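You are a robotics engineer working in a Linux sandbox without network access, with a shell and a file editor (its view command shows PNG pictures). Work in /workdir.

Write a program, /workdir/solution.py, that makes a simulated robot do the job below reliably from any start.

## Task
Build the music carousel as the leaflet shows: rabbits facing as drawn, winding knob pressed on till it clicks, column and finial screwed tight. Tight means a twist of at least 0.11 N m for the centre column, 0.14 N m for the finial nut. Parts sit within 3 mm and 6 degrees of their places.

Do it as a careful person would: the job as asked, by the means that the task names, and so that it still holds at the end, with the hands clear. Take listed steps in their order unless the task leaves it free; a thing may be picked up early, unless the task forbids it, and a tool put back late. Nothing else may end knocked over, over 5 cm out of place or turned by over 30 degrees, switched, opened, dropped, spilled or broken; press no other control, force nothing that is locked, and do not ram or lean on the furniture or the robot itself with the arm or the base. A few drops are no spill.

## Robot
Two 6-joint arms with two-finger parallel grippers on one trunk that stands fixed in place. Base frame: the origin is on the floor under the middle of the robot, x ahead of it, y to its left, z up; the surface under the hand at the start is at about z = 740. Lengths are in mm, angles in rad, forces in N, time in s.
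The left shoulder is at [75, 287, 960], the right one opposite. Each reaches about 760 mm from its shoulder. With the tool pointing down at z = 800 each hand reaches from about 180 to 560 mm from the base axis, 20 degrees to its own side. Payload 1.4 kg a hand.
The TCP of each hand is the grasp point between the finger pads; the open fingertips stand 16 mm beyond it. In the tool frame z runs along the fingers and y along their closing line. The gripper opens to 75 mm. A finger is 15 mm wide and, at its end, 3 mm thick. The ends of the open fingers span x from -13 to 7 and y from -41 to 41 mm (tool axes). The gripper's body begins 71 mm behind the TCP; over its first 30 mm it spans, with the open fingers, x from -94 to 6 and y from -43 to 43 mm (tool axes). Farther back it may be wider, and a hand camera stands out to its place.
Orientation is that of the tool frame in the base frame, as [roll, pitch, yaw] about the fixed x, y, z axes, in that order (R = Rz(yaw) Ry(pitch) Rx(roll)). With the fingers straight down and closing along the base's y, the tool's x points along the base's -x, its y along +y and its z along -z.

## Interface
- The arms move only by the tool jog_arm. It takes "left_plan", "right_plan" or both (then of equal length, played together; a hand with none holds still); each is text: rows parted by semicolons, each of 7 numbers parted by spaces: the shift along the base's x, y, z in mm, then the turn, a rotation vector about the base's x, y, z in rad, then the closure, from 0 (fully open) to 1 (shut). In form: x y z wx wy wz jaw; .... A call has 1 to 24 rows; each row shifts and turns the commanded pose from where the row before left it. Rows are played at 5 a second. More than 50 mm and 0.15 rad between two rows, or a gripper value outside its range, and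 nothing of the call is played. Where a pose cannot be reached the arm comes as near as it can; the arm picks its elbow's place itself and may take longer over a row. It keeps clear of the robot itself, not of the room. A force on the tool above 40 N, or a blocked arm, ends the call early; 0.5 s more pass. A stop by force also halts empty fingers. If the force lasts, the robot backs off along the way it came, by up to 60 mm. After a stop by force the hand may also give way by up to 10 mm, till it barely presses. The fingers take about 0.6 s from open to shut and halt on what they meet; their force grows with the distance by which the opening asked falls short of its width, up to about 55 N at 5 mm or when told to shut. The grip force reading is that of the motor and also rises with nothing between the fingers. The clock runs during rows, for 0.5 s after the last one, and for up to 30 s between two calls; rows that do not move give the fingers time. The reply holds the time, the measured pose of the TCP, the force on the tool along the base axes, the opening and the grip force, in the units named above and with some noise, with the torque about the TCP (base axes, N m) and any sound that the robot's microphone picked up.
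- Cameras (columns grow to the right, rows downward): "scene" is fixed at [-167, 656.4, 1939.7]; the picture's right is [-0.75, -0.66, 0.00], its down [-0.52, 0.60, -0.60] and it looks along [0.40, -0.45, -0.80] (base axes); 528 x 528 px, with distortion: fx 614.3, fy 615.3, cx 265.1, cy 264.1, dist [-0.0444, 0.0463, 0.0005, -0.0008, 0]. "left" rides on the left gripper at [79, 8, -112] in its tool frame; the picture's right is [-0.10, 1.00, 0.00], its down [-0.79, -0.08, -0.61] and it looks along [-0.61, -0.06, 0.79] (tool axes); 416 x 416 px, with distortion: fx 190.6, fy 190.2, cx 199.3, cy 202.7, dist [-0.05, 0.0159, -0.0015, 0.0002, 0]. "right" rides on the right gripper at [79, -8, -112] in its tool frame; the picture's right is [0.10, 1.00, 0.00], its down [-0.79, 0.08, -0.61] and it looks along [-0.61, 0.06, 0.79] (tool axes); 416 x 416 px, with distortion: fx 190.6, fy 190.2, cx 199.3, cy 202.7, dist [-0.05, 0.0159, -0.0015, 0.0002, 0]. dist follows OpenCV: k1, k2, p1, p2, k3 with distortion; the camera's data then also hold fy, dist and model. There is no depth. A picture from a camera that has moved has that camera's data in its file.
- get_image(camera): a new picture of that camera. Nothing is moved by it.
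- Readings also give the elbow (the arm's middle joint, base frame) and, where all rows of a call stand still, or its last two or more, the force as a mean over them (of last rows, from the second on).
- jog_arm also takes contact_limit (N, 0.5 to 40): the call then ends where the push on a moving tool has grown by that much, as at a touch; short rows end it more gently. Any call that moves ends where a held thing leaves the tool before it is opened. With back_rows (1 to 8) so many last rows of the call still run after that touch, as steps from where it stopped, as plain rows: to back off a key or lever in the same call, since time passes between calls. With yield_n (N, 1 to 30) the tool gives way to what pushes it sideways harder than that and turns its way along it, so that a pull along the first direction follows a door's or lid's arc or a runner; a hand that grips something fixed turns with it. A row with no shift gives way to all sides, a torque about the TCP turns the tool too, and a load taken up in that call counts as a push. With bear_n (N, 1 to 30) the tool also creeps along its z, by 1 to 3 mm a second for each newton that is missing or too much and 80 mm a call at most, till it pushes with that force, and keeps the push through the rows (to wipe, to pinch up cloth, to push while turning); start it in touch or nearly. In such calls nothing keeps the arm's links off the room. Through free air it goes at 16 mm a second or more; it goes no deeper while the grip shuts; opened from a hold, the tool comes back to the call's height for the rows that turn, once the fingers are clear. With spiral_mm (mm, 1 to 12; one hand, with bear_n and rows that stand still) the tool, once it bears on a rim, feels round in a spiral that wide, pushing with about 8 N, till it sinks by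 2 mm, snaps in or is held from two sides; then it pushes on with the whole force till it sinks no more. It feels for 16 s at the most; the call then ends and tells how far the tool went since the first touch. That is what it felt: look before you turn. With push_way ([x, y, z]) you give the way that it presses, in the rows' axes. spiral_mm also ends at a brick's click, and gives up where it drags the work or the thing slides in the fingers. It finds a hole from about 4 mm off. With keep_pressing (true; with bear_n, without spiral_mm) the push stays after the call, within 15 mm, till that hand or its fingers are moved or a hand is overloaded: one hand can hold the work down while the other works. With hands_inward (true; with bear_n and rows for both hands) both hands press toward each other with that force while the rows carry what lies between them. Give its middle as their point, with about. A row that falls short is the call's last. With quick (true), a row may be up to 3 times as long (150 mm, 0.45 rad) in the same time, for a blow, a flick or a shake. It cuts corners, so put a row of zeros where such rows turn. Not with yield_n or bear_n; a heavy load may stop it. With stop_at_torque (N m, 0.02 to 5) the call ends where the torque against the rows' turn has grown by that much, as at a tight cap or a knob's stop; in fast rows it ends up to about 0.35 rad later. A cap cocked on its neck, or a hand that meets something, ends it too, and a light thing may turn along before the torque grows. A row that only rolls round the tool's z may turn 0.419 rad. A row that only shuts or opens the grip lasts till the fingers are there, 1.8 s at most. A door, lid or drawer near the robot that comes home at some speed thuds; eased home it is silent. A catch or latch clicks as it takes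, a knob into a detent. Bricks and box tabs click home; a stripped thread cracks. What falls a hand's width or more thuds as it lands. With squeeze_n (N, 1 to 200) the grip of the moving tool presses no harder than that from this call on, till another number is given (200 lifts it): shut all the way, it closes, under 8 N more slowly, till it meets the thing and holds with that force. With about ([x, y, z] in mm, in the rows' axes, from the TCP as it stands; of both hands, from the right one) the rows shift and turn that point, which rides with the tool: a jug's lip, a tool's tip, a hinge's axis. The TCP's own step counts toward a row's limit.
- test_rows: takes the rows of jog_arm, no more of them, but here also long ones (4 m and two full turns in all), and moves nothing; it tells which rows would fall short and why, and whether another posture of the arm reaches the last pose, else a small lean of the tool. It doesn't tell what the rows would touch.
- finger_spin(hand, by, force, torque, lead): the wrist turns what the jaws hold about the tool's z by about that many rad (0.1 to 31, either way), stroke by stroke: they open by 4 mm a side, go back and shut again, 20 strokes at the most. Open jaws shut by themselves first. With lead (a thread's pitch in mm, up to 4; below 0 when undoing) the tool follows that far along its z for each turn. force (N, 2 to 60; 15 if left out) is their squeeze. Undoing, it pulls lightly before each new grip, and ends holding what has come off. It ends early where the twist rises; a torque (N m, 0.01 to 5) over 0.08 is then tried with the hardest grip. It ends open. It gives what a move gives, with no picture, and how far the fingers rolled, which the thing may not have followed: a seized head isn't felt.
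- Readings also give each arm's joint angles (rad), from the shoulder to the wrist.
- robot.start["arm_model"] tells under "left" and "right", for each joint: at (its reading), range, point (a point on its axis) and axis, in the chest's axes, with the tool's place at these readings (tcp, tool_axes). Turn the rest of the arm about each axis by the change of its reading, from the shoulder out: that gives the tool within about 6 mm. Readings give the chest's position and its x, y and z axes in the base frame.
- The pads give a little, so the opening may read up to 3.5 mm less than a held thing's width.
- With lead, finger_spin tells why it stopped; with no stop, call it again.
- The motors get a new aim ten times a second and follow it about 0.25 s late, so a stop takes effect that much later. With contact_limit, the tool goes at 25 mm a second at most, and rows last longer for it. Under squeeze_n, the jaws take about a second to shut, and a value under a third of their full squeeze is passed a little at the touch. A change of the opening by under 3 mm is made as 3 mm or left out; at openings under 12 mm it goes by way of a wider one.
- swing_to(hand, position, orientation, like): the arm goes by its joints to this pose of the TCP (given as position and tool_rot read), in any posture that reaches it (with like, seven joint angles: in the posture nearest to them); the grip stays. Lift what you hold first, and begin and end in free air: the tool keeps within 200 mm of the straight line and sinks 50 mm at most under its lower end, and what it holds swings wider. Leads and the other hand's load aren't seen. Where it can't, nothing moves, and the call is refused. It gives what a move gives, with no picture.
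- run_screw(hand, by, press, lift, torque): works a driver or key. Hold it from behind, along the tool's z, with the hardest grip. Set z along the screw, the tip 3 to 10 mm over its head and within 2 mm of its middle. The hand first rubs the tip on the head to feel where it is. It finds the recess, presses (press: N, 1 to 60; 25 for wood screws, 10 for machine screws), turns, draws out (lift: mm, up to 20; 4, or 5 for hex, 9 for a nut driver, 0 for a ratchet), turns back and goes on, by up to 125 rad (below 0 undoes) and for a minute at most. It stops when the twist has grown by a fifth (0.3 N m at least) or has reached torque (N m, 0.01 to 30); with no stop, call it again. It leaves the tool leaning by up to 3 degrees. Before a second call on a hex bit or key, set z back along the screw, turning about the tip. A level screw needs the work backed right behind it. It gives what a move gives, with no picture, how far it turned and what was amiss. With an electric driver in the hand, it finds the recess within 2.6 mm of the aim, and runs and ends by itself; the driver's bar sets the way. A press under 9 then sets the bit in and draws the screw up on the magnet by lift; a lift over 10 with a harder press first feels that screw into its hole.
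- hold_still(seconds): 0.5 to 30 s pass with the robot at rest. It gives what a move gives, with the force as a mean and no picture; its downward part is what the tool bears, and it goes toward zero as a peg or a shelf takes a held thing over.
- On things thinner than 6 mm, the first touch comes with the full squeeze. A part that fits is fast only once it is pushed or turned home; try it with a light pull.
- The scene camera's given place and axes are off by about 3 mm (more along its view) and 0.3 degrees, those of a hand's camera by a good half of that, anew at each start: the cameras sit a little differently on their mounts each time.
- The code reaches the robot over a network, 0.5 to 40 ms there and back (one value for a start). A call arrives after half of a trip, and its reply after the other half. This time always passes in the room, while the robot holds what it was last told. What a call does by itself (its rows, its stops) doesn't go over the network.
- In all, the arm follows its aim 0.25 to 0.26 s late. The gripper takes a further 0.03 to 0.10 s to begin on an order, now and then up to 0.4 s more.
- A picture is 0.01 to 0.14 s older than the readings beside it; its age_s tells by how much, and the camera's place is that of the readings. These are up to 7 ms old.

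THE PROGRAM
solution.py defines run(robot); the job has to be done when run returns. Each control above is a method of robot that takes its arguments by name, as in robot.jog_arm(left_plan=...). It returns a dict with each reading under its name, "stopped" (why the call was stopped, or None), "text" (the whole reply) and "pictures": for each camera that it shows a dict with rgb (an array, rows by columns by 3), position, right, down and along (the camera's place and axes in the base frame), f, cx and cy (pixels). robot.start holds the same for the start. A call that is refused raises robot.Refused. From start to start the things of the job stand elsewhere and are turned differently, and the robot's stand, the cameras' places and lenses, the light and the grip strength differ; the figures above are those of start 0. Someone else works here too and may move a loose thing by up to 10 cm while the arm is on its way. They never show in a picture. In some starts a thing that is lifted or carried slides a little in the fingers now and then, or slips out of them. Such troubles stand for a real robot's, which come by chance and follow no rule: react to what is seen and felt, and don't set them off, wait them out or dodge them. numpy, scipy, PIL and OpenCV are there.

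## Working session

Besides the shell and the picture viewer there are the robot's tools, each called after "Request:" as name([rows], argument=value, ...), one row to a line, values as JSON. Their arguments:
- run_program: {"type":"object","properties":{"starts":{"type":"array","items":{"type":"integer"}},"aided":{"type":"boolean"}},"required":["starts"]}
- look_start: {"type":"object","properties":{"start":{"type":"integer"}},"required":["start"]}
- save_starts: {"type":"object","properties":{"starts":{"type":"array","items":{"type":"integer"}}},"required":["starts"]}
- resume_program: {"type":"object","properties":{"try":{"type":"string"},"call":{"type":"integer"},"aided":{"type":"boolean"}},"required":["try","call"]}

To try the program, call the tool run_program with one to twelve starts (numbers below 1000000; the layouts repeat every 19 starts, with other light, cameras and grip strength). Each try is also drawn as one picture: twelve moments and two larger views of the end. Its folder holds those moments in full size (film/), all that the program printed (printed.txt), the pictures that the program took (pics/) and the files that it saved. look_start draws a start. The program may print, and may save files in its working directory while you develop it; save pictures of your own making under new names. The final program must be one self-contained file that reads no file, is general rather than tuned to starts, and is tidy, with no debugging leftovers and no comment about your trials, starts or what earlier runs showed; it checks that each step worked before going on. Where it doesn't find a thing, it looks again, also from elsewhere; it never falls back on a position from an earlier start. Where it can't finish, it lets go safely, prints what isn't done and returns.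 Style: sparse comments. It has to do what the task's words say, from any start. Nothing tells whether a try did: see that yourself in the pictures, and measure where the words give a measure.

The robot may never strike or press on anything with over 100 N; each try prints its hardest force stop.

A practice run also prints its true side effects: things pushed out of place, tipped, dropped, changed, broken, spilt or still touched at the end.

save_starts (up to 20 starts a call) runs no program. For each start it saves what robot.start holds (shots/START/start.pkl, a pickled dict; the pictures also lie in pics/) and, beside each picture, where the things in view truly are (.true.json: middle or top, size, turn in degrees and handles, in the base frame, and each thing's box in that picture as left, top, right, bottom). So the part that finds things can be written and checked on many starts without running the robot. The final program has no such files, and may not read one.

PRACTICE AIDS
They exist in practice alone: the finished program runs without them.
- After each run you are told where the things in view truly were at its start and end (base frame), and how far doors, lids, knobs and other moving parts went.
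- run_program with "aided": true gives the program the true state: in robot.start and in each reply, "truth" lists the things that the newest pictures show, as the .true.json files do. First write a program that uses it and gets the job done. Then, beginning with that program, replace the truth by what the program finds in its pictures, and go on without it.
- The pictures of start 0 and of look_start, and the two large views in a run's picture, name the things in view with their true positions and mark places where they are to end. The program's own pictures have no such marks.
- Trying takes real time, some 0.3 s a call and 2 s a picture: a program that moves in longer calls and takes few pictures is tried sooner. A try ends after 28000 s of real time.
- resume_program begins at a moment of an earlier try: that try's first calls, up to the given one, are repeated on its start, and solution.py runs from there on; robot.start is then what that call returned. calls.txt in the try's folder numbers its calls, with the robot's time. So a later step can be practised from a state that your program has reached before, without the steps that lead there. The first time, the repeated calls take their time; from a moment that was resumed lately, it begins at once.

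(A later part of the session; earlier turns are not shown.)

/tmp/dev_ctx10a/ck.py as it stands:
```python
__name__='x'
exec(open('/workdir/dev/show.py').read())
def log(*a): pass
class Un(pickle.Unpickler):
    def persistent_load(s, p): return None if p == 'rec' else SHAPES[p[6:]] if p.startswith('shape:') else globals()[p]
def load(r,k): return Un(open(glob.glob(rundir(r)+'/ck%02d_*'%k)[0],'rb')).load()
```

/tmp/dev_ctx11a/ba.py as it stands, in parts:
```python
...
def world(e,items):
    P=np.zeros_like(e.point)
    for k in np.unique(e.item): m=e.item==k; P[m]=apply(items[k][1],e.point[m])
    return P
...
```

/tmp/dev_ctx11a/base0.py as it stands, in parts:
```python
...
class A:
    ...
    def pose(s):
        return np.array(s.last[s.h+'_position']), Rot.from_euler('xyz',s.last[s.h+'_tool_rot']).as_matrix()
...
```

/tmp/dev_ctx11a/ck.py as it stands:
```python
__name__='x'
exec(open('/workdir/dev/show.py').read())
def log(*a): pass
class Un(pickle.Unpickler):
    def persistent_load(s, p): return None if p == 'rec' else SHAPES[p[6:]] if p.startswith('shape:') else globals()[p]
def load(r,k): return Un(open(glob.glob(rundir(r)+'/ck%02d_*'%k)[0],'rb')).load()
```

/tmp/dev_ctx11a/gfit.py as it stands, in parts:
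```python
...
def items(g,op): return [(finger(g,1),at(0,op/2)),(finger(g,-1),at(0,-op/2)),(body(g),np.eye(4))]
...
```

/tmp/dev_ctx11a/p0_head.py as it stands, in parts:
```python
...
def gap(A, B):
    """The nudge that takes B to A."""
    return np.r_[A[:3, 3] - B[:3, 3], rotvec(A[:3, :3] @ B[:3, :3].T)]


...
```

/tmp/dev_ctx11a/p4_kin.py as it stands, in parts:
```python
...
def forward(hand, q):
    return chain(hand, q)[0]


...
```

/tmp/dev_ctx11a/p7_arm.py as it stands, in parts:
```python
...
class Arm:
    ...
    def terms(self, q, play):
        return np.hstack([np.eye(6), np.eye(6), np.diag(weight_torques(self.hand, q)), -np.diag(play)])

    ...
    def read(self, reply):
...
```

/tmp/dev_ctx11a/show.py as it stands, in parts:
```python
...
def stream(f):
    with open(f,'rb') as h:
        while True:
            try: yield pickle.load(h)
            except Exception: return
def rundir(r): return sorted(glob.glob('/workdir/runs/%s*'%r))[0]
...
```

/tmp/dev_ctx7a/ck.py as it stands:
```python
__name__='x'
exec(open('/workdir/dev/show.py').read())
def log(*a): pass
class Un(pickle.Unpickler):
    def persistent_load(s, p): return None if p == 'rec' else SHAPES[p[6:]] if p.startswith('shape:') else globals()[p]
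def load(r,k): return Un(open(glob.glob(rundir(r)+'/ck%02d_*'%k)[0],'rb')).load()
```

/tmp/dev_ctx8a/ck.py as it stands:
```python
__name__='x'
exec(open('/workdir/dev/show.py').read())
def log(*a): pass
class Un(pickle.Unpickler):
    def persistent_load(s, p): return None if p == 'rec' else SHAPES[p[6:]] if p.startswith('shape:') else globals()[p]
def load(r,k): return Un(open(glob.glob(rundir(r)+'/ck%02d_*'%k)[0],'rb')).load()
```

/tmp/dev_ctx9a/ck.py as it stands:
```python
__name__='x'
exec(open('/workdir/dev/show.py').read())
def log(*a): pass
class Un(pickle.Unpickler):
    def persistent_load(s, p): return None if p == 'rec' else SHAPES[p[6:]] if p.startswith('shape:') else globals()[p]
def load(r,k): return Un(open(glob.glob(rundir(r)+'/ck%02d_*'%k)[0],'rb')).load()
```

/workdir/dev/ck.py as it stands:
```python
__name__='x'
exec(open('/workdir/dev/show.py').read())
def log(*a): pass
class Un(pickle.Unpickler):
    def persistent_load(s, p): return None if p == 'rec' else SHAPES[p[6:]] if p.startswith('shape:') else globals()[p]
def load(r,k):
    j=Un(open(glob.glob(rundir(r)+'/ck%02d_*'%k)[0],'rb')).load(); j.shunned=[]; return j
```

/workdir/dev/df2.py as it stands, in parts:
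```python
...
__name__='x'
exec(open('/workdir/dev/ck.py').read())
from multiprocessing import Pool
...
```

```bash
cd /workdir && sed -n 800,830p dev/p8_job.py; python - <<'E'
import pickle,glob,numpy as np
np.set_printoptions(precision=3,suppress=True,linewidth=160)
fs=sorted(glob.glob('shots/*/start.pkl'))
print(len(fs))
for f in fs[:2]:
    s=pickle.load(open(f,'rb'))
    m=s['arm_model']
    for h in ('left',):
        print(h, m[h].keys() if hasattr(m[h],'keys') else type(m[h]))
        for k,v in m[h].items():
            if isinstance(v,list) and isinstance(v[0],dict):
                for j in v: print('  ',j)
            else: print(k,v)
E
```

```text
        yield self.mount, P["small gear"][0], case, at(*PIN, 26)
        yield self.mount, deck, case, at(0, 0, 38)
        for tree, place in zip(P["tree"], TREES):
            yield self.mount, tree, deck, at(*place, 11)
        yield self.mount, P["knob"][0], deck, at(*SHAFT, 14)
        yield self.mount, table, deck, at(*SPINDLE, 22)
        yield self.screw_on, P["column"][0], deck, at(*SPINDLE, 44)
        for rabbit, saddle in zip(P["rabbit"], SADDLES):
            yield self.mount, rabbit, table, saddle @ pose(rot([4 * DEG, 0, 0]), [0, 0, 6])
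        for pole, socket in zip(P["pole"], SOCKETS):
            yield self.mount, pole, table, socket @ at(z=6)
        yield self.mount, canopy, deck, at(*SPINDLE, 92)
        yield self.screw_on, P["finial"][0], canopy, at(z=41.5)
54
left dict_keys(['at', 'range', 'point', 'axis', 'slides', 'tcp', 'tool_axes'])
at [0.73443, 0.233, 0.0, 1.44094, 1.46433, 1.57568, 0.73182]
range [[-2.58309, 3.01942], [-1.53589, 2.05949], [0.0, 0.0], [0.03491, 3.05433], [-1.53589, 1.53589], [0.03491, 3.10669], [-2.05949, 2.05949]]
point [[60.0, 300.0, -40.9], [74.8, 286.6, 0.0], [74.8, 286.6, 0.0], [120.1, 245.7, 256.9], [305.5, 78.3, 291.4], [335.0, 51.7, 217.5], [305.9, 78.2, 182.1]]
axis [[0.0, 0.0, -1.0], [0.6702, 0.7422, 0.0], [0.0, 0.0, 0.0], [0.6702, 0.7422, 0.0], [0.6702, 0.7422, 0.0], [0.7422, -0.6702, 0.0034], [-0.0058, -0.0014, 1.0]]
slides [False, False, False, False, False, False, False]
tcp [262.7, 78.5, 50.8]
tool_axes [[-1.0, 0.0027, -0.0058], [0.0027, 1.0, 0.0014], [0.0058, 0.0014, -1.0]]
left dict_keys(['at', 'range', 'point', 'axis', 'slides', 'tcp', 'tool_axes'])
at [0.52569, 0.24173, 0.0, 1.60448, 1.29329, 1.56626, 0.5215]
range [[-2.58309, 3.01942], [-1.53589, 2.05949], [0.0, 0.0], [0.03491, 3.05433], [-1.53589, 1.53589], [0.03491, 3.10669], [-2.05949, 2.05949]]
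point [[60.0, 300.0, -40.9], [77.3, 289.9, 0.0], [77.3, 289.9, 0.0], [132.0, 258.2, 256.3], [350.0, 131.7, 247.4], [384.3, 111.9, 173.5], [350.1, 131.5, 138.1]]
axis [[0.0, 0.0, -1.0], [0.5017, 0.865, 0.0], [0.0, 0.0, 0.0], [0.5017, 0.865, 0.0], [0.5017, 0.865, 0.0], [0.865, -0.5017, 0.002], [0.0005, 0.0049, 1.0]]
slides [False, False, False, False, False, False, False]
tcp [306.1, 131.1, 7.1]
tool_axes [[-1.0, 0.0042, 0.0005], [0.0042, 1.0, -0.0049], [-0.0005, -0.0049, -1.0]]
```

```bash
cd /workdir && cat dev/devhook.py; cat dev/show.py; ls runs | tail -40
```

```text
# ================= dev only
import pickle, time, sys, os, traceback
np.set_printoptions(precision=2, suppress=True, linewidth=220)
CFG = @CFG@
class Rec:
    def __init__(s, r):
        s.r, s.start, s.n, s.f, s.t0, s.t = r, r.start, CFG.get('call', 0), open('calls.pkl', 'wb'), time.time(), 0
        s.Refused = r.Refused
        pickle.dump((0, 'start', {}, r.start, None), s.f)
    def __getattr__(s, name):
        if name.startswith('__'): raise AttributeError(name)
        def call(**kw):
            if name == 'jog_arm' and CFG.get('drop') and JOB:
                for a in JOB[0].arms:
                    key, p = a.hand + '_plan', a.held
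                    if key in kw and p and p.kind != 'case' and DROP.get(id(p), 0) is not None and (CFG['drop'] == 'all' or p.kind.split()[-1] in CFG['drop']):
                        rows = kw[key].split(';'); k = DROP.setdefault(id(p), int(RNG.integers(4, 13)))
                        DROP[id(p)] -= len(rows)
                        if k < len(rows):
                            DROP[id(p)] = None; log('DROPPING', p.kind, 'row', k, 'of', len(rows), p.pose()[:3, 3])
                            rows[k:] = [r.rsplit(' ', 1)[0] + ' %.3f' % (1 - (a.width + 12) / 75) for r in rows[k:]]
                            rest, rows = rows[k + 4:], rows[:k + 4]
                            call(**dict(kw, **{key: ';'.join(rows)}))
                            if len(rows) - k < 4: call(**{key: ';'.join(['0 0 0 0 0 0 %.3f' % (1 - (a.width + 12) / 75)] * 3)})
                            rep = call(**{key: ';'.join(['0 0 %d 0 0 0 %.3f' % (8, 1 - (a.width + 12) / 75)] * 5 + ['0 0 0 0 0 0 1'] * 5)})
                            return dict(rep, stopped='the held thing left the tool')
            s.n += 1
            rep = getattr(s.r, name)(**kw)
            s.t = rep.get('time_s', s.t)
            slim = dict(rep)
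            if slim.get('pictures'):
                slim['pictures'] = {k: dict(p, rgb=cv2.imencode('.png', np.asarray(p['rgb'], np.uint8))[1]) for k, p in rep['pictures'].items()}
            cmd = {a.hand: (a.command, a.lead) for a in JOB[0].arms} if JOB else None
            pickle.dump((s.n, name, kw, slim, cmd), s.f); s.f.flush()
            odd = [l for l in rep['text'].split('\n') if l and not l.startswith(('left_', 'right_', 'chest', 'time_s')) and 'joints allow' not in l and 'head pan' not in l]
            if name != 'get_image' and (rep.get('stopped') or odd): log('>>', name, rep.get('stopped'), odd)
            return rep
        return call
DROP, RNG = {}, np.random.default_rng()
JOB, REC, LOGF = [], [], open('log.txt', 'w')
def log(*a):
    print('[%d %.0fs]' % (REC[0].n, REC[0].t), *[round(float(x), 2) if isinstance(x, (float, np.floating)) else x for x in a], flush=True, file=LOGF)
def state():
    j = JOB[0]
    return dict(things=[(t.kind, t.pose(), t.seen, t.shown) for t in j.world.things],
                arms={a.hand: dict(q=a.q, errors=a.errors, play=a.play, cam=a.camera.pose(), tool=a.pose(), mount=a.camera.local, opening=a.opening, held=j.world.things.index(a.held) if a.held else None) for a in j.arms})
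_observe = World.observe
OBS = []
def _obs(self, view, camera, wanted, screens=()):
    before = camera.pose(); t0 = time.time()
    r = _observe(self, view, camera, wanted, screens)
    if JOB:
        if not OBS: OBS.append(open('obs.pkl', 'wb'))
        pickle.dump((REC[0].n, getattr(camera.parent, 'hand', 'scene'), before, camera.pose(), state(), time.time() - t0), OBS[0]); OBS[0].flush()
    return r
World.observe = _obs
_recheck = World.recheck
def _rech(self, view, camera, *a):
    r = _recheck(self, view, camera, *a)
    pickle.dump((REC[0].n, getattr(camera.parent, 'hand', 'scene'), camera.pose(), camera.pose(), state(), 0), OBS[0]); OBS[0].flush()
    return r
World.recheck = _rech
class Pk(pickle.Pickler):
    def persistent_id(s, o):
        if isinstance(o, Rec): return 'rec'
        if isinstance(o, type) and o.__name__ in ('Job', 'Arm', 'World', 'Thing', 'Shape', 'View', 'Imprint'): return o.__name__
        for k, v in SHAPES.items():
            if o is v: return 'shape:' + k
class Un(pickle.Unpickler):
    def persistent_load(s, p): return REC[0] if p == 'rec' else SHAPES[p[6:]] if p.startswith('shape:') else globals()[p]
def checkpoint(k):
    with open('ck%02d_%d.pkl' % (k, REC[0].n), 'wb') as f: Pk(f).dump(JOB[0])
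def run(robot):
    REC.append(Rec(robot))
    try:
        if 'ck' in CFG:
            job = Un(open(CFG['ck'], 'rb')).load(); JOB.append(job)
            for a in job.arms: a.width = getattr(a, 'width', 0)
            job.origins = getattr(job, 'origins', {}); job.shunned = []
        else:
            job = Job(REC[0]); JOB.append(job); job.survey()
        if CFG.get('pre'): exec(CFG['pre'], dict(globals(), job=job))
        for k, (step, *args) in enumerate(job.steps()):
            if k < CFG.get('first', 0): continue
            if k > CFG.get('last', 99): break
            checkpoint(k); log('==== step', k, step.__name__, getattr(args[0], 'kind', '') if args else '', 'real %.0f' % (time.time() - REC[0].t0))
            if k == 18:
                for s in job.attempt(job.undone, job.case): log('REDO', s[1].kind); print('redo', s[1].kind); job.attempt(*s)
            try: job.attempt(step, *args)
            except Trouble as t:
                if not (CFG.get('drop') and args[0].kind in ('tree', 'knob', 'rabbit', 'pole')): raise
                log('GIVEN UP', t); print('given up', t); checkpoint(50 + k)
                for a in job.arms: job.back_off(a)
        checkpoint(k + (k <= CFG.get('last', 99)))
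        if k == 19: job.overview()
        if CFG.get('extra'): exec(CFG['extra'], dict(globals(), job=job)); checkpoint(99)
    except Exception:
        print(traceback.format_exc().splitlines()[-1][:90]); log(traceback.format_exc())
        if JOB:
            checkpoint(98)
            for c in ('scene', 'left', 'right'): REC[0].get_image(camera=c)
    log('end real %.0f' % (time.time() - REC[0].t0))
# show.py RUN scale cols crop(0/1) n n n-m ... : pictures with the fitted model drawn in
exec(open('/workdir/dev/lib.py').read())
def stream(f):
    with open(f,'rb') as h:
        while True:
            try: yield pickle.load(h)
            except Exception: return
def rundir(r): return sorted(glob.glob('/workdir/runs/%s*'%r))[0]
def picture(p): return p if np.ndim(p['rgb'])==3 else dict(p,rgb=cv2.imdecode(p['rgb'],1))
def gripper(hand,a):
    s=SIDE[hand]; return [(finger_shape(k,k!=s),a['tool']@at(0,k*a['opening']/2)) for k in (-1,1)]+[(palm_shape(s),a['tool'])]
if __name__=='__main__':
    d=rundir(sys.argv[1]); sc=float(sys.argv[2]); cols=int(sys.argv[3]); crop=int(sys.argv[4]); want=set()
    for x in sys.argv[5:]: want|=set(range(int(x.split('-')[0]),int(x.split('-')[-1])+1))
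    calls={c[0]:c for c in stream(d+'/calls.pkl') if c[0] in want}; obs={o[0]:o for o in stream(d+'/obs.pkl') if o[0] in want and o[1] in calls[o[0]][3].get('pictures',{})}; ims=[]
    for n in sorted(obs):
        _,hand,before,cam,st,dt=obs[n]; v=View(picture(calls[n][3]['pictures'][hand]))
        items=[(SHAPES[k],T) for k,T,_,_ in st['things']]; m=len(items)
        if hand!='scene': items+=gripper(hand,st['arms'][hand])
        e=Edges(v,cam,items,range(m),3); off,w=e.match(v,e.uv,2)
        if os.environ.get('RAW'): e=e.subset(np.arange(0)); w=off=np.zeros(0)
        a=overlay(v,e,w=w*(np.abs(off)<1.1),sc=sc,flip=hand!='scene')
        if hand=='scene': a=cv2.resize(a,(int(416*sc),)*2)
        if crop: a=a[int(160*sc):int(360*sc),int(115*sc):int(315*sc)].copy() if hand!='left' else a[int(160*sc):int(360*sc),int(100*sc):int(300*sc)].copy()
        cv2.putText(a,str(n),(4,16),0,0.55,(0,255,255),2); ims.append(a)
    cv2.imwrite('/workdir/v/a.png',tile(ims,cols)); print(sorted(obs))
029_start33
029_start35
029_start36
029_start37
029_start38
029_start41
029_start42
029_start43
029_start45
029_start46
029_start53
030_start57
030_start60
030_start63
030_start65
031_start119
031_start120
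031_start121
031_start122
031_start123
031_start124
031_start125
031_start126
031_start127
031_start128
031_start129
031_start130
032_start119
033_start131
033_start132
033_start133
033_start134
033_start135
033_start136
033_start137
033_start143
033_start144
033_start145
033_start146
033_start149
```

```bash
cd /workdir && ls runs/033_start133 | head -30; grep -n "" runs/033_start133/log.txt | sed -n '/step 4/,+40p' | cut -c1-200
```

```text
calls.pkl
calls.txt
ck00_4.pkl
ck01_24.pkl
ck02_49.pkl
ck03_75.pkl
ck04_102.pkl
ck98_1074.pkl
film
film.png
log.txt
obs.pkl
pics
printed.txt
solution.py
74:[102 165s] ==== step 4 mount deck real 242
75:[102 165s] way deck 0.66 left [7.  0.2 0.9 1.3 0.9 0.1 0.8] [ 7.  -0.8  0.8  1.4  0.9 -0.1 -0.5]
76:[104 171s] seen deck 0.85 386.79 0.39
77:[105 173s]   settle [0.62 0.17 1.94]
78:[106 174s]   settle [0.74 0.39 1.36]
79:[107 174s] align [1.12 1.   1.43]
80:[108 176s]   settle [0.46 0.76 1.63]
81:[109 176s] align [1.23 0.77 1.8 ]
82:[110 177s]   settle [-0.06  0.22  1.93]
83:[111 177s] align [0.56 0.28 1.78]
84:[113 179s] grip 23.7 25.7 [-0.7  -0.35 -0.27  0.09 -0.09 -0.5 ] 0.9
85:[114 182s] >> jog_arm stopped in row 5 (left hand): the held thing left the tool; the commanded pose is now the measured one ['stopped in row 5 (left hand): the held thing left the tool; the comman
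86:[114 182s] TROUBLE the deck has slipped out
87:[119 192s] check case 227.6 104.64
88:[119 192s] check base tray 291.32 288.0
89:[119 192s] check top tray 717.1 647.4
90:[121 196s] guesses [(array([505., 410., 759.]), 0), (array([509., 410., 753.]), 0), (array([509., 410., 753.]), 0)]
91:[127 217s]   guess [505. 409. 759.] 0 -82 14470.94 15779.08 [1.66 1.66 1.67] [0.92 0.93 0.91]
92:[127 217s]   guess [506. 409. 756.] 2 -83 14329.28 15422.78 [1.67 1.66 1.66] [0.78 0.77 0.86]
93:[127 217s]   guess [506. 410. 756.] 2 98 12553.47 13063.85 [1.45 1.36 1.44] [0.61 0.52 0.6 ]
94:[127 217s] sighted deck (array([505.03, 409.18, 758.76]), np.float64(0.16086632925283104))
95:[127 217s] way deck 0.67 left [6.9 0.2 0.9 1.3 0.8 0.1 0.8] [ 6.9 -0.8  0.8  1.4  0.9 -0.1 -0.5]
96:[129 249s] seen deck 0.88 409.8 0.36
97:[130 251s]   settle [-0.32 -0.09 -0.85]
98:[131 252s]   settle [1.13 0.05 1.4 ]
99:[132 253s]   settle [ 1.51 -0.    1.98]
100:[133 254s]   settle [0.14 0.64 1.39]
101:[134 254s] align [0.45 1.   1.17]
102:[136 256s] grip 23.7 25.7 [ 0.94 -0.1   0.19 -0.15  0.11  0.13] 0.89
103:[138 258s] held 0.88 454.87 [ 0.97 -0.06  0.25 -0.02  0.25  0.09] 23.7
104:[142 268s] held 0.88 450.13 [ 0.91 -0.07  0.32 -0.03  0.18  0.08] 23.7
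105:[143 270s]   settle [ 0.45 -0.05  1.45]
106:[144 271s]   settle [ 0.7  -0.53  0.95]
107:[145 272s]   settle [-0.17  0.39 -0.24]
108:[146 272s] align [ 0.21  0.51 -0.42]
109:[147 276s] entered [-0.89 -0.72 46.43] level 50
110:[148 279s] jiggled [-0.02 -0.38 46.03]
111:[150 282s] down [ 1.05 -0.94 44.36] 0.56 (array([ -0.04,   0.16, -61.22]), 0.0)
112:[156 294s]   settle [-0.25  0.3  -2.47]
113:[157 295s]   settle [-0.03  0.38  0.64]
114:[158 295s] align [ 0.03  0.75 -0.16]
```

```bash
cd /workdir && time python dev/df2.py 033_start133 4 5 160 | cut -c1-200
```

```text
7 l       q [-0.52  0.29  1.61  0.84 -0.   -0.  ] | [-0.3 -1.9  2.9] rot [-0.2 -0.1 -0.3] [(405, 0.0), (195, 0.99), (212, 0.88)]
9 l       q [-0.68  0.16  1.92  0.5  -0.35 -0.59] | [ 0.1 -3.   1.3] rot [-0.  -0.2 -0.4] [(273, 0.0), (90, 0.96), (135, 0.9)]
11 l       q [-0.43  0.27  1.81  0.62  0.3   0.48] | [ 0.7 -1.2  1.6] rot [-0.2 -0.3 -0.4] [(420, 0.01), (42, 0.89), (274, 0.85)]
13 l       q [-0.41  0.97  0.96  1.07 -0.11 -0.89] | [ 0.9 -3.6  4.6] rot [-0.5 -0.4  0. ] [(51, 0.0), (129, 0.93), (0, 0.0)]
16 l       q [-0.4   1.03  1.07  0.9  -0.1  -0.89] | [ 1.5 -3.3  2.9] rot [-0.2 -0.5 -0. ] [(39, 0.0), (103, 0.75), (0, 0.0)]
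18 l       q [-0.4   1.03  1.08  0.89 -0.1  -0.89] | [ 1.4 -3.6  2.7] rot [-0.3 -0.4 -0.1] [(45, 0.0), (120, 0.81), (0, 0.0)]
24 l       q [-0.78  0.31  1.98  0.77 -0.15 -1.26] | [-0.3 -0.9  0.2] rot [ 0.1 -0.3 -0.1] [(528, 0.73), (119, 0.91), (58, 0.84)]
26 l       q [-0.32  0.41  1.84  0.87  0.04  0.54] | [ 1.4 -1.5  1.8] rot [-0.4 -0.4 -0.1] [(233, 0.86), (228, 0.97), (75, 0.9)]
29 l       q [-0.32  0.52  1.94  0.66  0.02  0.55] | [ 1.6 -2.   1.6] rot [-0.5 -0.4 -0.2] [(239, 0.9), (198, 0.96), (58, 0.76)]
31 l       q [-0.32  0.52  1.95  0.66  0.02  0.55] | [ 1.8 -1.7  1.6] rot [-0.4 -0.4 -0.1] [(245, 0.88), (204, 0.95), (60, 0.67)]
33 l movem q [-0.32  0.48  1.92  0.73  0.02  0.55] | [ 1.6 -1.6  1.4] rot [-0.4 -0.4 -0.1] [(249, 0.88), (208, 0.96), (77, 0.83)]
35 l movem q [-0.81  0.62  1.65  0.86  0.02 -0.33] | [ 0.1 -0.2  0.6] rot [-0.1 -0.  -0. ] [(331, 0.8), (81, 0.94), (170, 0.9)]
39 l movem q [-0.81  0.65  1.66  0.82  0.03 -0.33] | [ 0.1 -0.3 -0. ] rot [-0.1 -0.1 -0.2] [(339, 0.77), (72, 0.89), (184, 0.9)]
41 l movem q [-0.81  0.66  1.66  0.82  0.03 -0.33] | [ 0.3 -0.4  0.3] rot [-0.1 -0.1 -0.2] [(349, 0.74), (72, 0.89), (189, 0.89)]
43 l movem q [-0.81  0.66  1.66  0.82  0.03 -0.33] | [ 0.2 -0.4  0.3] rot [-0.1 -0.1 -0.1] [(349, 0.74), (72, 0.89), (190, 0.89)]
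45 l movem q [-0.81  0.68  1.66  0.8   0.03 -0.32] | [ 0.3 -0.6  0.4] rot [-0.  -0.2 -0.1] [(353, 0.77), (62, 0.79), (194, 0.88)]
49 l       q [-0.81  0.6   1.61  0.93  0.03 -0.32] | [ 0.2 -0.1 -0.3] rot [-0.1 -0.2 -0.1] [(383, 0.69), (75, 0.97), (150, 0.9)]
51 l       q [0.23 0.36 2.11 0.57 0.12 0.83] | [ 1.4 -3.5  0.6] rot [-1.  -0.2 -0.1] [(181, 0.8), (273, 0.95), (40, 0.74)]
56 l       q [0.23 0.47 2.15 0.42 0.1  0.83] | [ 1.1 -4.   0.2] rot [-1.1 -0.2 -0.1] [(147, 0.78), (231, 0.89), (31, 0.64)]
58 l       q [0.23 0.47 2.15 0.42 0.1  0.83] | [ 1.6 -3.9  0.2] rot [-1.1 -0.2 -0.1] [(149, 0.75), (239, 0.9), (31, 0.63)]
60 l large q [0.23 0.41 2.14 0.5  0.1  0.83] | [ 1.2 -4.   0. ] rot [-1.1 -0.2 -0.2] [(171, 0.79), (245, 0.94), (40, 0.69)]
62 l large q [-0.8   0.73  1.23  1.04 -0.06 -0.56] | [-0.4 -1.7  0.8] rot [ 0.1 -0.2 -0.1] [(458, 0.83), (105, 0.91), (216, 0.92)]
66 l large q [-0.8   0.73  1.29  0.96 -0.04 -0.58] | [-0.3 -1.9  0.2] rot [ 0.1 -0.  -0.1] [(493, 0.88), (84, 0.88), (224, 0.92)]
68 l large q [-0.8   0.73  1.29  0.96 -0.05 -0.58] | [-0.1 -1.8  0.6] rot [ 0.1 -0.1 -0.1] [(485, 0.86), (86, 0.86), (221, 0.91)]
71 l large q [-0.8   0.82  1.41  0.75 -0.05 -0.57] | [ 0.  -1.9  0.8] rot [ 0.  -0.1 -0.3] [(701, 0.75), (28, 0.59), (189, 0.88)]
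75 l       q [-0.8   0.75  1.36  0.88 -0.05 -0.57] | [-0.1 -1.6  0.5] rot [ 0.1 -0.1 -0.2] [(591, 0.8), (66, 0.78), (215, 0.9)]
78 l       q [-0.12  0.39  2.08  0.64  0.03  1.  ] | [ 1.9 -2.6  1.5] rot [-0.8 -0.4 -0.3] [(36, 0.96), (269, 0.94), (0, 0.0)]
83 l       q [-0.12  0.5   2.13  0.49  0.01  1.  ] | [ 2.3 -2.6  0.7] rot [-0.7 -0.4 -0.2] [(75, 0.91), (196, 0.88), (25, 0.77)]
85 l       q [-0.12  0.5   2.12  0.5   0.02  1.  ] | [ 2.2 -2.4  0.5] rot [-0.7 -0.5 -0.2] [(75, 0.88), (196, 0.87), (24, 0.79)]
87 l       q [-0.13  0.5   2.12  0.49  0.02  1.01] | [ 2.2 -1.9  1.1] rot [-0.7 -0.5 -0.1] [(78, 0.89), (232, 0.89), (16, 0.86)]
89 l small q [-0.12  0.44  2.1   0.58  0.02  1.  ] | [ 2.1 -2.3  0.8] rot [-0.7 -0.5 -0.1] [(51, 0.89), (280, 0.93), (8, 0.87)]
91 l small q [-0.83  0.72  1.46  0.93  0.02 -0.07] | [-0.5 -0.3  0.5] rot [ 0. -0. -0.] [(506, 0.72), (27, 0.58), (52, 0.91)]
95 l small q [-0.83  0.75  1.47  0.88  0.03 -0.08] | [-0.2 -0.5  0. ] rot [ 0.  -0.  -0.1] [(490, 0.72), (9, 0.35), (60, 0.92)]
98 l small q [-0.83  0.79  1.5   0.83  0.03 -0.08] | [-0.2  0.1  0.6] rot [-0.  0. -0.] [(515, 0.75), (1, 0.37), (66, 0.86)]
102 l       q [-0.83  0.72  1.43  0.96  0.03 -0.08] | [-0.  -0.1 -0.2] rot [ 0.1 -0.1  0. ] [(516, 0.71), (25, 0.59), (47, 0.92)]
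104 l       q [0.16 0.87 1.21 0.95 0.12 0.77] | [ 1.2 -3.1  2.3] rot [-1.  -0.1 -0.1] [(30, 0.89), (309, 0.92), (99, 0.88)]
107 l       q [0.16 0.94 1.26 0.83 0.1  0.77] | [ 1.2 -4.   2. ] rot [-1.  -0.3  0. ] [(8, 1.0), (287, 0.88), (76, 0.8)]
109 l       q [0.17 0.94 1.26 0.83 0.1  0.77] | [ 1.1 -4.   1.8] rot [-1.1 -0.2  0. ] [(8, 1.0), (287, 0.88), (76, 0.8)]
111 l       q [0.17 0.94 1.26 0.83 0.1  0.77] | [ 1.  -3.9  1.5] rot [-1.  -0.3  0. ] [(6, 0.83), (292, 0.88), (76, 0.79)]
113 l       q [0.17 0.94 1.27 0.82 0.09 0.78] | [ 0.7 -4.1  1.7] rot [-1.  -0.3 -0. ] [(8, 1.0), (300, 0.84), (76, 0.77)]
121 l       q [ 0.25  0.66  1.25  1.17  0.01 -0.04] | [ 0.4 -4.6  1.7] rot [-0.9 -0.3  0.2] [(0, 0.0), (348, 0.96), (0, 0.0)]
123 l       q [ 0.21  0.56  1.38  1.1  -0.07 -0.92] | [ 1.4 -3.9  1.9] rot [-0.9 -0.3  0.2] [(0, 0.0), (422, 0.97), (0, 0.0)]
125 l       q [ 0.24  0.67  1.21  1.19  0.01 -0.04] | [-0.1 -4.5  1.5] rot [-0.9 -0.3  0.2] [(0, 0.0), (343, 0.96), (0, 0.0)]
127 l       q [0.28 0.56 1.39 1.1  0.1  0.85] | [ 2.5 -2.9  1.6] rot [-1.1  0.1 -0.2] [(88, 0.82), (418, 0.93), (57, 0.93)]
129 l       q [0.16 0.87 1.22 0.93 0.09 0.77] | [ 3.5 -3.4  1.4] rot [-1.   0.4 -0.2] [(26, 0.95), (298, 0.9), (100, 0.89)]
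134 l       q [0.17 0.93 1.28 0.82 0.1  0.77] | [ 3.  -3.6  1.3] rot [-1.   0.3 -0.2] [(11, 1.0), (284, 0.86), (79, 0.8)]
136 l       q [0.17 0.93 1.27 0.82 0.1  0.77] | [ 3.3 -3.4  1.3] rot [-1.   0.4 -0.2] [(9, 1.0), (296, 0.84), (79, 0.82)]
138 l deck  q [0.17 0.9  1.25 0.88 0.1  0.77] | [ 1.5 -3.4  1.1] rot [-1.  0. -0.] [(18, 0.84), (181, 0.88), (91, 0.87)]
140 l deck  q [-0.72  1.17  0.38  1.4  -0.05 -0.48] | [-6.2 -0.2 -3. ] rot [-0.4  0.3  0.1] [(80, 1.0), (43, 0.83), (153, 0.91)]
142 l deck  q [-0.8   0.73  1.21  1.05 -0.04 -0.56] | [ 0.5 -1.7  1. ] rot [ 0.1 -0.1 -0.1] [(0, 0.0), (83, 0.9), (171, 0.9)]
146 l deck  q [-0.8   0.74  1.26  1.   -0.04 -0.56] | [ 0.5 -1.8  1.1] rot [ 0.1 -0.  -0.2] [(0, 0.0), (73, 0.88), (165, 0.9)]
150 l deck  q [-0.8   0.74  1.32  0.93 -0.04 -0.55] | [ 0.6 -0.7  4.5] rot [ 0.1 -0.2 -0.2] [(0, 0.0), (74, 0.84), (178, 0.87)]
153 l deck  q [-0.71  1.15  0.45  1.37 -0.02 -0.48] | [-4.7  0.4 -2.8] rot [-0.1  0.2  0.1] [(86, 0.98), (35, 0.8), (144, 0.92)]
155 l deck  q [-0.8   0.72  1.22  1.06 -0.03 -0.54] | [ 0.5 -1.8  0.9] rot [ 0.1 -0.  -0.1] [(0, 0.0), (82, 0.93), (180, 0.89)]
158 l deck  q [-0.8   0.74  1.26  1.   -0.04 -0.55] | [ 0.4 -1.7  0.9] rot [ 0.1 -0.  -0.2] [(0, 0.0), (72, 0.9), (169, 0.88)]
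real	2m6.537s
user	4m8.430s
sys	0m1.384s
```

```bash
cd /workdir && cat > dev/cs.py <<'E'
# cs.py RUN CK n0 n1: the run's estimates of the bodies and of the tool against a checkpoint's
__name__='x'
exec(open('/workdir/dev/ck.py').read())
r,ck,n0,n1=sys.argv[1],*map(int,sys.argv[2:5]); d=rundir(r); job=load(r,ck)
last={}
for o in stream(d+'/obs.pkl'):
    if n0<=o[0]<=n1 and o[1]!='scene': last[o[0]]=o
for n,o in last.items():
    _,hand,before,cam,st,_=o; A=st['arms'][hand]; arm=[a for a in job.arms if a.hand==hand][0]
    T=forward(hand,A['q']+arm.terms(A['q'],A['play'])@arm.errors); g=gap(A['tool'],T)
    s='%d %s q3 %.2f tool %s %s |'%(n,hand[0],A['q'][2],g[:3].round(1),(g[3:]*57).round(1))
    for b in job.bodies:
        k=job.world.things.index(b); U=st['things'][k]; g=gap(U[1],b.pose()); s+=' %s %.1f (%d %.2f)'%(g[:2].round(1),g[5]*57,U[3],U[2])
    print(s)
E
python dev/cs.py 033_start133 4 100 175; python dev/cs.py 033_start136 4 90 150
```

```text
102 l q3 1.43 tool [0. 0. 0.] [0. 0. 0.] | [0. 0.] 0.0 (508 0.70) [0. 0.] 0.0 (25 0.59) [0. 0.] 0.0 (45 0.92)
104 l q3 1.21 tool [ 1.4 -2.8  2.2] [-0.9 -0.4 -0. ] | [0.2 0.3] -0.0 (31 0.86) [-0.3  0.1] 0.0 (307 0.92) [-0.2  0.1] 0.0 (99 0.87)
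107 l q3 1.26 tool [ 1.7 -3.6  2. ] [-1.  -0.4 -0. ] | [0.1 0.3] -0.0 (8 0.98) [-0.4  0.1] 0.0 (287 0.89) [-0.2  0.1] 0.0 (76 0.81)
109 l q3 1.26 tool [ 1.5 -3.6  1.8] [-1.  -0.4  0. ] | [0.1 0.3] -0.0 (8 1.00) [-0.4  0.1] 0.0 (288 0.88) [-0.2  0.1] 0.0 (77 0.80)
111 l q3 1.26 tool [ 1.4 -3.5  1.5] [-1.  -0.3  0. ] | [0.1 0.3] -0.0 (6 0.83) [-0.4  0.1] 0.0 (290 0.88) [-0.2  0.1] 0.0 (76 0.80)
113 l q3 1.27 tool [ 1.5 -3.5  1.5] [-1.  -0.3 -0. ] | [0.  0.3] -0.0 (8 1.00) [-0.5  0.1] 0.0 (293 0.87) [-0.2  0.1] 0.0 (77 0.77)
121 l q3 1.25 tool [ 1.2 -4.5  1.7] [-0.8 -0.4  0.1] | [-0.4 -0. ] -0.0 (0 0.00) [-0.4 -0.2] -0.0 (348 0.96) [-0.8 -0. ] -0.0 (0 0.00)
123 l q3 1.38 tool [ 1.5 -3.9  1.7] [-0.8 -0.5  0.2] | [-0.3 -0. ] -0.0 (0 0.00) [-0.4 -0.2] -0.0 (422 0.97) [-0.8 -0. ] -0.0 (0 0.00)
125 l q3 1.21 tool [ 0.9 -4.4  1.2] [-0.9 -0.3  0.1] | [-0.3 -0. ] -0.0 (0 0.00) [-0.4 -0.2] -0.0 (347 0.96) [-0.8 -0. ] -0.0 (0 0.00)
127 l q3 1.39 tool [ 1.1 -2.6  1.1] [-1.  -0.5 -0.1] | [-0.  0.] -0.1 (73 0.86) [-0.2 -0.2] -0.0 (419 0.96) [-0.7 -0. ] -0.0 (58 0.94)
129 l q3 1.22 tool [ 1.4 -3.9  1.6] [-0.9 -0.4 -0.1] | [-0.3 -0.1] -0.1 (26 0.91) [-0.3 -0.5] -0.1 (298 0.92) [-1.2 -0.3] -0.1 (101 0.88)
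134 l q3 1.28 tool [ 1.4 -4.1  1.4] [-0.9 -0.3 -0.1] | [-0.3 -0.1] -0.1 (10 0.99) [-0.3 -0.5] -0.1 (287 0.87) [-1.2 -0.3] -0.1 (77 0.79)
136 l q3 1.27 tool [ 1.5 -4.   1.5] [-0.9 -0.3 -0.1] | [-0.3 -0.1] -0.1 (9 1.00) [-0.3 -0.5] -0.1 (300 0.85) [-1.2 -0.3] -0.1 (77 0.78)
138 l q3 1.25 tool [ 1.5 -3.9  1.3] [-0.9 -0.3 -0.1] | [-0.4 -0.1] -0.1 (18 0.85) [-0.4 -0.5] -0.1 (181 0.88) [-1.2 -0.3] -0.1 (93 0.84)
140 l q3 0.38 tool [-4.3  0.  -1.3] [0.3 0.9 0.1] | [-2.3  1.8] -1.0 (74 0.71) [-0.3 -0.6] -0.1 (43 0.85) [-1.  -0.6] -0.1 (167 0.81)
142 l q3 1.21 tool [-1.5 -1.7  1. ] [ 0.  -0.1 -0.2] | [-2.3  1.8] -1.0 (0 0.00) [-0.3 -0.6] -0.1 (82 0.91) [-1.  -0.6] -0.1 (171 0.90)
146 l q3 1.26 tool [-1.7 -1.8  0.9] [ 0.  -0.  -0.3] | [-2.3  1.8] -1.0 (0 0.00) [-0.3 -0.6] -0.1 (74 0.88) [-0.9 -0.6] -0.1 (167 0.90)
150 l q3 1.32 tool [-0.8 -1.6  3.8] [-0.1 -0.3 -0.3] | [-2.3  1.8] -1.0 (0 0.00) [-0.3 -0.6] -0.1 (74 0.81) [-1.  -0.6] -0.1 (178 0.88)
153 l q3 0.45 tool [-2.7  0.3 -1.4] [0.4 0.5 0.1] | [-2.3  2.4] -0.9 (80 0.79) [-0.  -0.7] -0.0 (35 0.79) [-0.6 -0.8] -0.1 (144 0.88)
155 l q3 1.22 tool [-1.3 -1.8  0.8] [-0.  -0.  -0.2] | [-2.2  2.4] -0.9 (0 0.00) [-0.  -0.6] -0.0 (80 0.94) [-0.6 -0.8] -0.1 (181 0.90)
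158 l q3 1.26 tool [-1.4 -1.8  0.8] [ 0.  -0.  -0.2] | [-2.2  2.4] -0.9 (0 0.00) [-0.  -0.6] -0.0 (72 0.90) [-0.5 -0.8] -0.1 (169 0.88)
162 l q3 1.32 tool [-0.1 -1.5  4.1] [-0.1 -0.3 -0.2] | [-2.3  2.4] -0.9 (0 0.00) [-0.1 -0.6] -0.0 (70 0.72) [-0.6 -0.9] -0.1 (177 0.89)
165 l q3 0.45 tool [-2.8 -0.  -0.7] [ 0.3  0.5 -0. ] | [-2.2  2.9] -0.9 (86 0.78) [ 0.2 -0.7] -0.0 (31 0.80) [-0.2 -1. ] -0.0 (141 0.88)
167 l q3 1.22 tool [-1.4 -2.2  0.9] [-0.  -0.  -0.2] | [-2.1  2.9] -0.9 (0 0.00) [ 0.2 -0.7] -0.0 (82 0.92) [-0.2 -1. ] -0.1 (169 0.89)
171 l q3 1.27 tool [-1.3 -2.1  0.6] [ 0.  -0.  -0.2] | [-2.1  2.9] -0.9 (0 0.00) [ 0.2 -0.7] -0.0 (79 0.91) [-0.2 -1. ] -0.1 (166 0.91)
174 l q3 1.26 tool [-1.1 -1.9  0.6] [ 0.  -0.1 -0.2] | [-2.1  2.9] -0.9 (0 0.00) [ 0.2 -0.7] -0.0 (78 0.91) [-0.2 -1.1] -0.1 (161 0.87)
90 l q3 1.46 tool [0.1 0.3 0.1] [ 0.  0. -0.] | [ 0.1 -0. ] -0.0 (535 0.72) [0.1 0. ] -0.0 (123 0.91) [0.  0.1] -0.0 (184 0.90)
93 l q3 1.47 tool [-0.3  0.3  0.2] [ 0.   0.1 -0.1] | [0.1 0. ] -0.0 (571 0.68) [0. 0.] -0.0 (119 0.86) [-0.   0.1] -0.0 (161 0.90)
97 l q3 1.42 tool [0. 0. 0.] [0. 0. 0.] | [0. 0.] 0.0 (481 0.72) [0. 0.] 0.0 (129 0.95) [0. 0.] 0.0 (172 0.90)
99 l q3 0.97 tool [ 1.4 -2.1  1.8] [-0.7 -0.4 -0.1] | [-0.1  0. ] 0.0 (0 0.00) [-0.1  0. ] 0.0 (348 0.92) [-0.1  0. ] 0.0 (41 0.91)
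103 l q3 1.03 tool [ 1.1 -2.   1.5] [-0.8 -0.3 -0.1] | [-0.1  0. ] 0.0 (0 0.00) [-0.1  0.1] 0.0 (332 0.88) [-0.1  0. ] 0.0 (16 0.91)
105 l q3 1.02 tool [ 1.1 -2.1  1.4] [-0.8 -0.3 -0.1] | [-0.1  0. ] 0.0 (0 0.00) [-0.2  0.1] 0.0 (337 0.89) [-0.1  0.1] 0.0 (15 0.92)
107 l q3 1.00 tool [ 0.8 -1.9  1.3] [-0.8 -0.2 -0. ] | [-0.1  0. ] 0.0 (0 0.00) [-0.2  0.1] 0.0 (188 0.96) [-0.1  0.1] 0.0 (25 0.93)
109 l q3 0.49 tool [-3.9 -2.5 -2. ] [-0.   0.6  0.5] | [-0.3  2.2] -0.3 (75 0.43) [-0.3  0.2] 0.0 (0 0.00) [-10.5  -6.5] 0.1 (199 0.87)
111 l q3 1.18 tool [-3.3 -1.2  1.9] [ 0.1  0.2 -0.3] | [-0.3  2.7] -0.3 (0 0.00) [-0.2  0. ] 0.0 (67 0.89) [-3.  -3.4] -0.2 (178 0.86)
114 l q3 1.22 tool [-3.2 -1.2  1.4] [ 0.2  0.2 -0.3] | [-0.3  2.7] -0.3 (0 0.00) [-0.2  0. ] 0.0 (65 0.83) [-3.1 -3.2] -0.2 (193 0.83)
117 l q3 1.26 tool [-1.8 -0.6  1.8] [ 0.2  0.  -0.1] | [-0.3  2.8] -0.3 (131 0.00) [-0.2 -0. ] 0.0 (65 0.79) [-3.3 -3.1] -0.2 (195 0.85)
120 l q3 0.47 tool [-1.3  0.5 -0.3] [0.3 0.2 1. ] | [-0.5  3.8] -0.3 (71 0.41) [-0.3  0.1] 0.0 (0 0.00) [-3.8 -3.3] -0.2 (169 0.56)
122 l q3 1.19 tool [-2.  -0.7  1.3] [ 0.1  0.1 -0.3] | [-1.8  4.1] -0.4 (22 0.81) [-0.3  0.1] 0.0 (65 0.88) [-2.4 -2.5] -0.2 (177 0.86)
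126 l q3 1.25 tool [-2.2 -0.8  0.9] [ 0.2  0.2 -0.3] | [-1.9  4.1] -0.4 (0 0.00) [-0.3  0.1] 0.0 (65 0.83) [-2.4 -2.5] -0.2 (188 0.85)
130 l q3 1.24 tool [-2.2 -0.8  1. ] [ 0.2  0.2 -0.3] | [-1.8  4.1] -0.4 (0 0.00) [-0.3  0. ] 0.0 (66 0.85) [-2.4 -2.5] -0.2 (190 0.83)
132 l q3 1.25 tool [-2.1 -0.6  1.1] [ 0.2  0.1 -0.3] | [-1.8  4.1] -0.4 (1 0.00) [-0.3  0.1] 0.0 (66 0.84) [-2.4 -2.4] -0.2 (187 0.85)
135 l q3 1.27 tool [-0.8  0.1  1.4] [ 0.3 -0.  -0.1] | [-2.   4.1] -0.2 (132 0.95) [-0.3  0. ] 0.0 (65 0.81) [-2.5 -2.5] -0.2 (197 0.84)
138 l q3 0.48 tool [ 0.6  0.9 -1.1] [ 0.2 -0.   0.9] | [-2.2  5.1] -0.2 (72 0.40) [-0.4  0.2] 0.0 (0 0.00) [-2.6 -2.3] -0.2 (153 0.85)
140 l q3 1.21 tool [-2.1 -0.5  1.5] [ 0.1  0.1 -0.3] | [-2.   5.2] -0.2 (0 0.00) [-0.4  0.2] 0.0 (67 0.89) [-2.4 -2.2] -0.2 (174 0.85)
144 l q3 1.24 tool [-2.5 -0.8  1.1] [ 0.2  0.2 -0.3] | [-2.1  5.2] -0.2 (43 0.97) [-0.4  0.2] 0.0 (66 0.84) [-2.4 -2.2] -0.2 (194 0.87)
146 l q3 1.25 tool [-2.5 -1.   1.2] [ 0.1  0.2 -0.4] | [-2.1  5.2] -0.2 (43 0.98) [-0.4  0.2] 0.0 (66 0.86) [-2.4 -2.2] -0.2 (195 0.85)
149 l q3 1.26 tool [-1.1 -0.1  1.2] [ 0.2  0.  -0.1] | [-2.2  5.2] -0.1 (132 0.92) [-0.4  0.1] 0.0 (66 0.83) [-2.4 -2.2] -0.2 (195 0.86)
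```

```bash
cd /workdir && for r in 031_start125 033_start144; do ls runs/$r | grep -E "ck0[45]"; sed -n '/step 4 /,/step 5 /p' runs/$r/log.txt | grep -v settle | cut -c1-170 | head -40; done
```

```text
ck04_102.pkl
ck05_287.pkl
[102 160s] ==== step 4 mount deck real 272
[102 160s] way deck 1.48 left [14.   0.1  1.1  0.9  0.9  0.1  0.5] [14.  -0.9  0.7  1.5  0.7 -0.2 -0.7]
[104 166s] seen deck 0.93 399.52 -0.1
[107 169s] align [ 1.18 -0.28  0.14]
[109 171s] grip 25.0 25.7 [-1.77  0.16 -0.35 -0.87 -0.45 -0.13] 0.81
[111 174s] held 0.77 424.07 [-1.79  0.18 -0.27 -0.87 -0.65 -0.12] 25.0
[113 179s] held 0.83 442.77 [-1.95  0.22 -0.19 -0.92 -0.61 -0.13] 25.0
[117 184s] align [-0.24 -0.07  0.79]
[118 187s] entered [ 0.63 -0.31 46.28] level 50
[119 191s] jiggled [ 1.41 -2.05 46.2 ]
[121 194s]   moved deck 29.84 501.43 553.22 [ -6.52   0.29  -0.63   1.51 -13.92   8.67]
[121 194s] down [ 2.92 -1.76 45.61] 0.91 (array([ -0.06,  -0.04, -81.45]), 0.07)
[126 202s] align [-2.43 -0.31  2.21]
[130 206s] align [-0.07  0.24  0.21]
[131 210s] entered [-0.23 -0.19 46.18] level 47.61
[132 214s] jiggled [ 0.43 -0.6  46.48]
[133 214s] poor case 185.28 34.65
[133 214s]   moved case 34.65 98.03 186.28 [-1.3  -0.7  -0.    0.   -0.01 -1.  ]
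[133 214s] down [ 3.13  0.17 46.48] 0.93 (array([ -0.06,  -0.05, -82.55]), 0.53)
[138 219s] align [-0.59  3.47  1.12]
[141 222s] poor case 176.0 17.85
[141 222s]   moved case 17.85 91.86 180.28 [-2.    2.33 -0.   -0.   -0.    0.33]
[141 222s] align [-2.55  6.33  0.07]
[144 226s] poor case 182.28 54.27
[144 226s]   moved case 54.27 89.11 182.28 [-0.9  -0.46 -0.    0.   -0.01 -0.05]
[144 226s] align [-1.2  -6.34  0.05]
[145 231s] entered [ 2.91  2.61 45.72] level 48.48
[146 234s] jiggled [ 2.17  0.64 45.85]
[147 234s] down [ 2.35  2.19 46.19] 0.93 (array([ -0.04,  -0.06, -82.71]), 0.47)
[151 239s] align [0.25 0.12 0.91]
[152 243s] entered [-0.97 -0.57 46.02] level 48.19
[153 246s] jiggled [-1.42 -1.3  45.95]
[154 246s] down [-0.61 -0.46 46.17] 0.92 (array([ -0.03,  -0.07, -82.7 ]), 0.0)
[159 251s] poor case 180.28 39.97
[159 251s]   moved case 39.97 88.27 180.28 [-0.71  1.76 -0.    0.   -0.01 -1.36]
[159 251s] align [-4.45 13.54 -1.06]
[162 255s] align [ 1.16  0.43 -1.38]
[166 260s] align [-0.08 -1.64  1.3 ]
[167 263s] entered [ 0.3   1.49 45.82] level 48.17
[168 267s] jiggled [-1.09 -0.4  45.65]
ck04_104.pkl
ck05_148.pkl
[104 158s] ==== step 4 mount deck real 234
[104 158s] way deck 1.46 left [14.   0.1  1.1  0.9  0.9  0.2  0.7] [14.  -0.8  0.8  1.5  0.7 -0.1 -0.5]
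[106 165s] seen deck 0.94 444.77 0.23
[109 168s] align [0.73 1.06 0.8 ]
[111 170s] grip 25.2 25.7 [ 0.15 -0.09 -0.98 -0.22 -0.56 -0.26] 0.88
[113 172s] held 0.86 430.56 [ 0.13  0.01 -0.74 -0.24 -0.76 -0.22] 25.2
[117 182s] poor top tray 500.52 107.91
[117 182s]   moved top tray 107.91 434.17 492.13 [ 7.85  2.36  0.   -0.02  0.    0.26]
[117 182s] held 0.85 423.86 [ 0.05  0.03 -0.59 -0.19 -0.76 -0.22] 25.2
[120 186s] align [-0.57  0.4   0.72]
[121 190s] entered [ 0.21  0.03 43.77] level 50
[123 193s]   moved deck 22.76 352.62 412.09 [ -2.24  -3.01   2.88  -0.79 -18.68 -14.66]
[123 193s] down [ 3.49 -2.08 42.98] 0.86 (array([ -0.13,  -0.05, -81.42]), 0.02)
[126 200s] poor top tray 237.9 25.58
[126 200s]   moved top tray 25.58 272.18 305.78 [-25.89  -2.54  -0.01   0.01  -0.    -1.15]
[128 204s] poor top tray 281.1 40.2
[128 204s]   moved top tray 40.2 224.83 255.74 [11.34 -1.27 -0.    0.01 -0.    0.59]
[132 210s] align [-5.21  6.05  2.92]
[136 215s] align [-4.63  5.15  3.26]
[140 219s] align [-4.78  5.27  2.23]
[141 223s] entered [ 2.04 -1.13 47.64] level 50
[142 226s] jiggled [-0.68  0.92 42.78]
[144 229s] down [-0.34 -0.74  0.69] 0.91 (array([ -0.12,  -0.02, -81.39]), 0.35)
[148 234s] placed deck [-0.19 -0.91 -0.18 -0.33  0.12 -0.12] 0.91 376.8 -0.17
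[148 234s] ==== step 5 mount tree real 383
```

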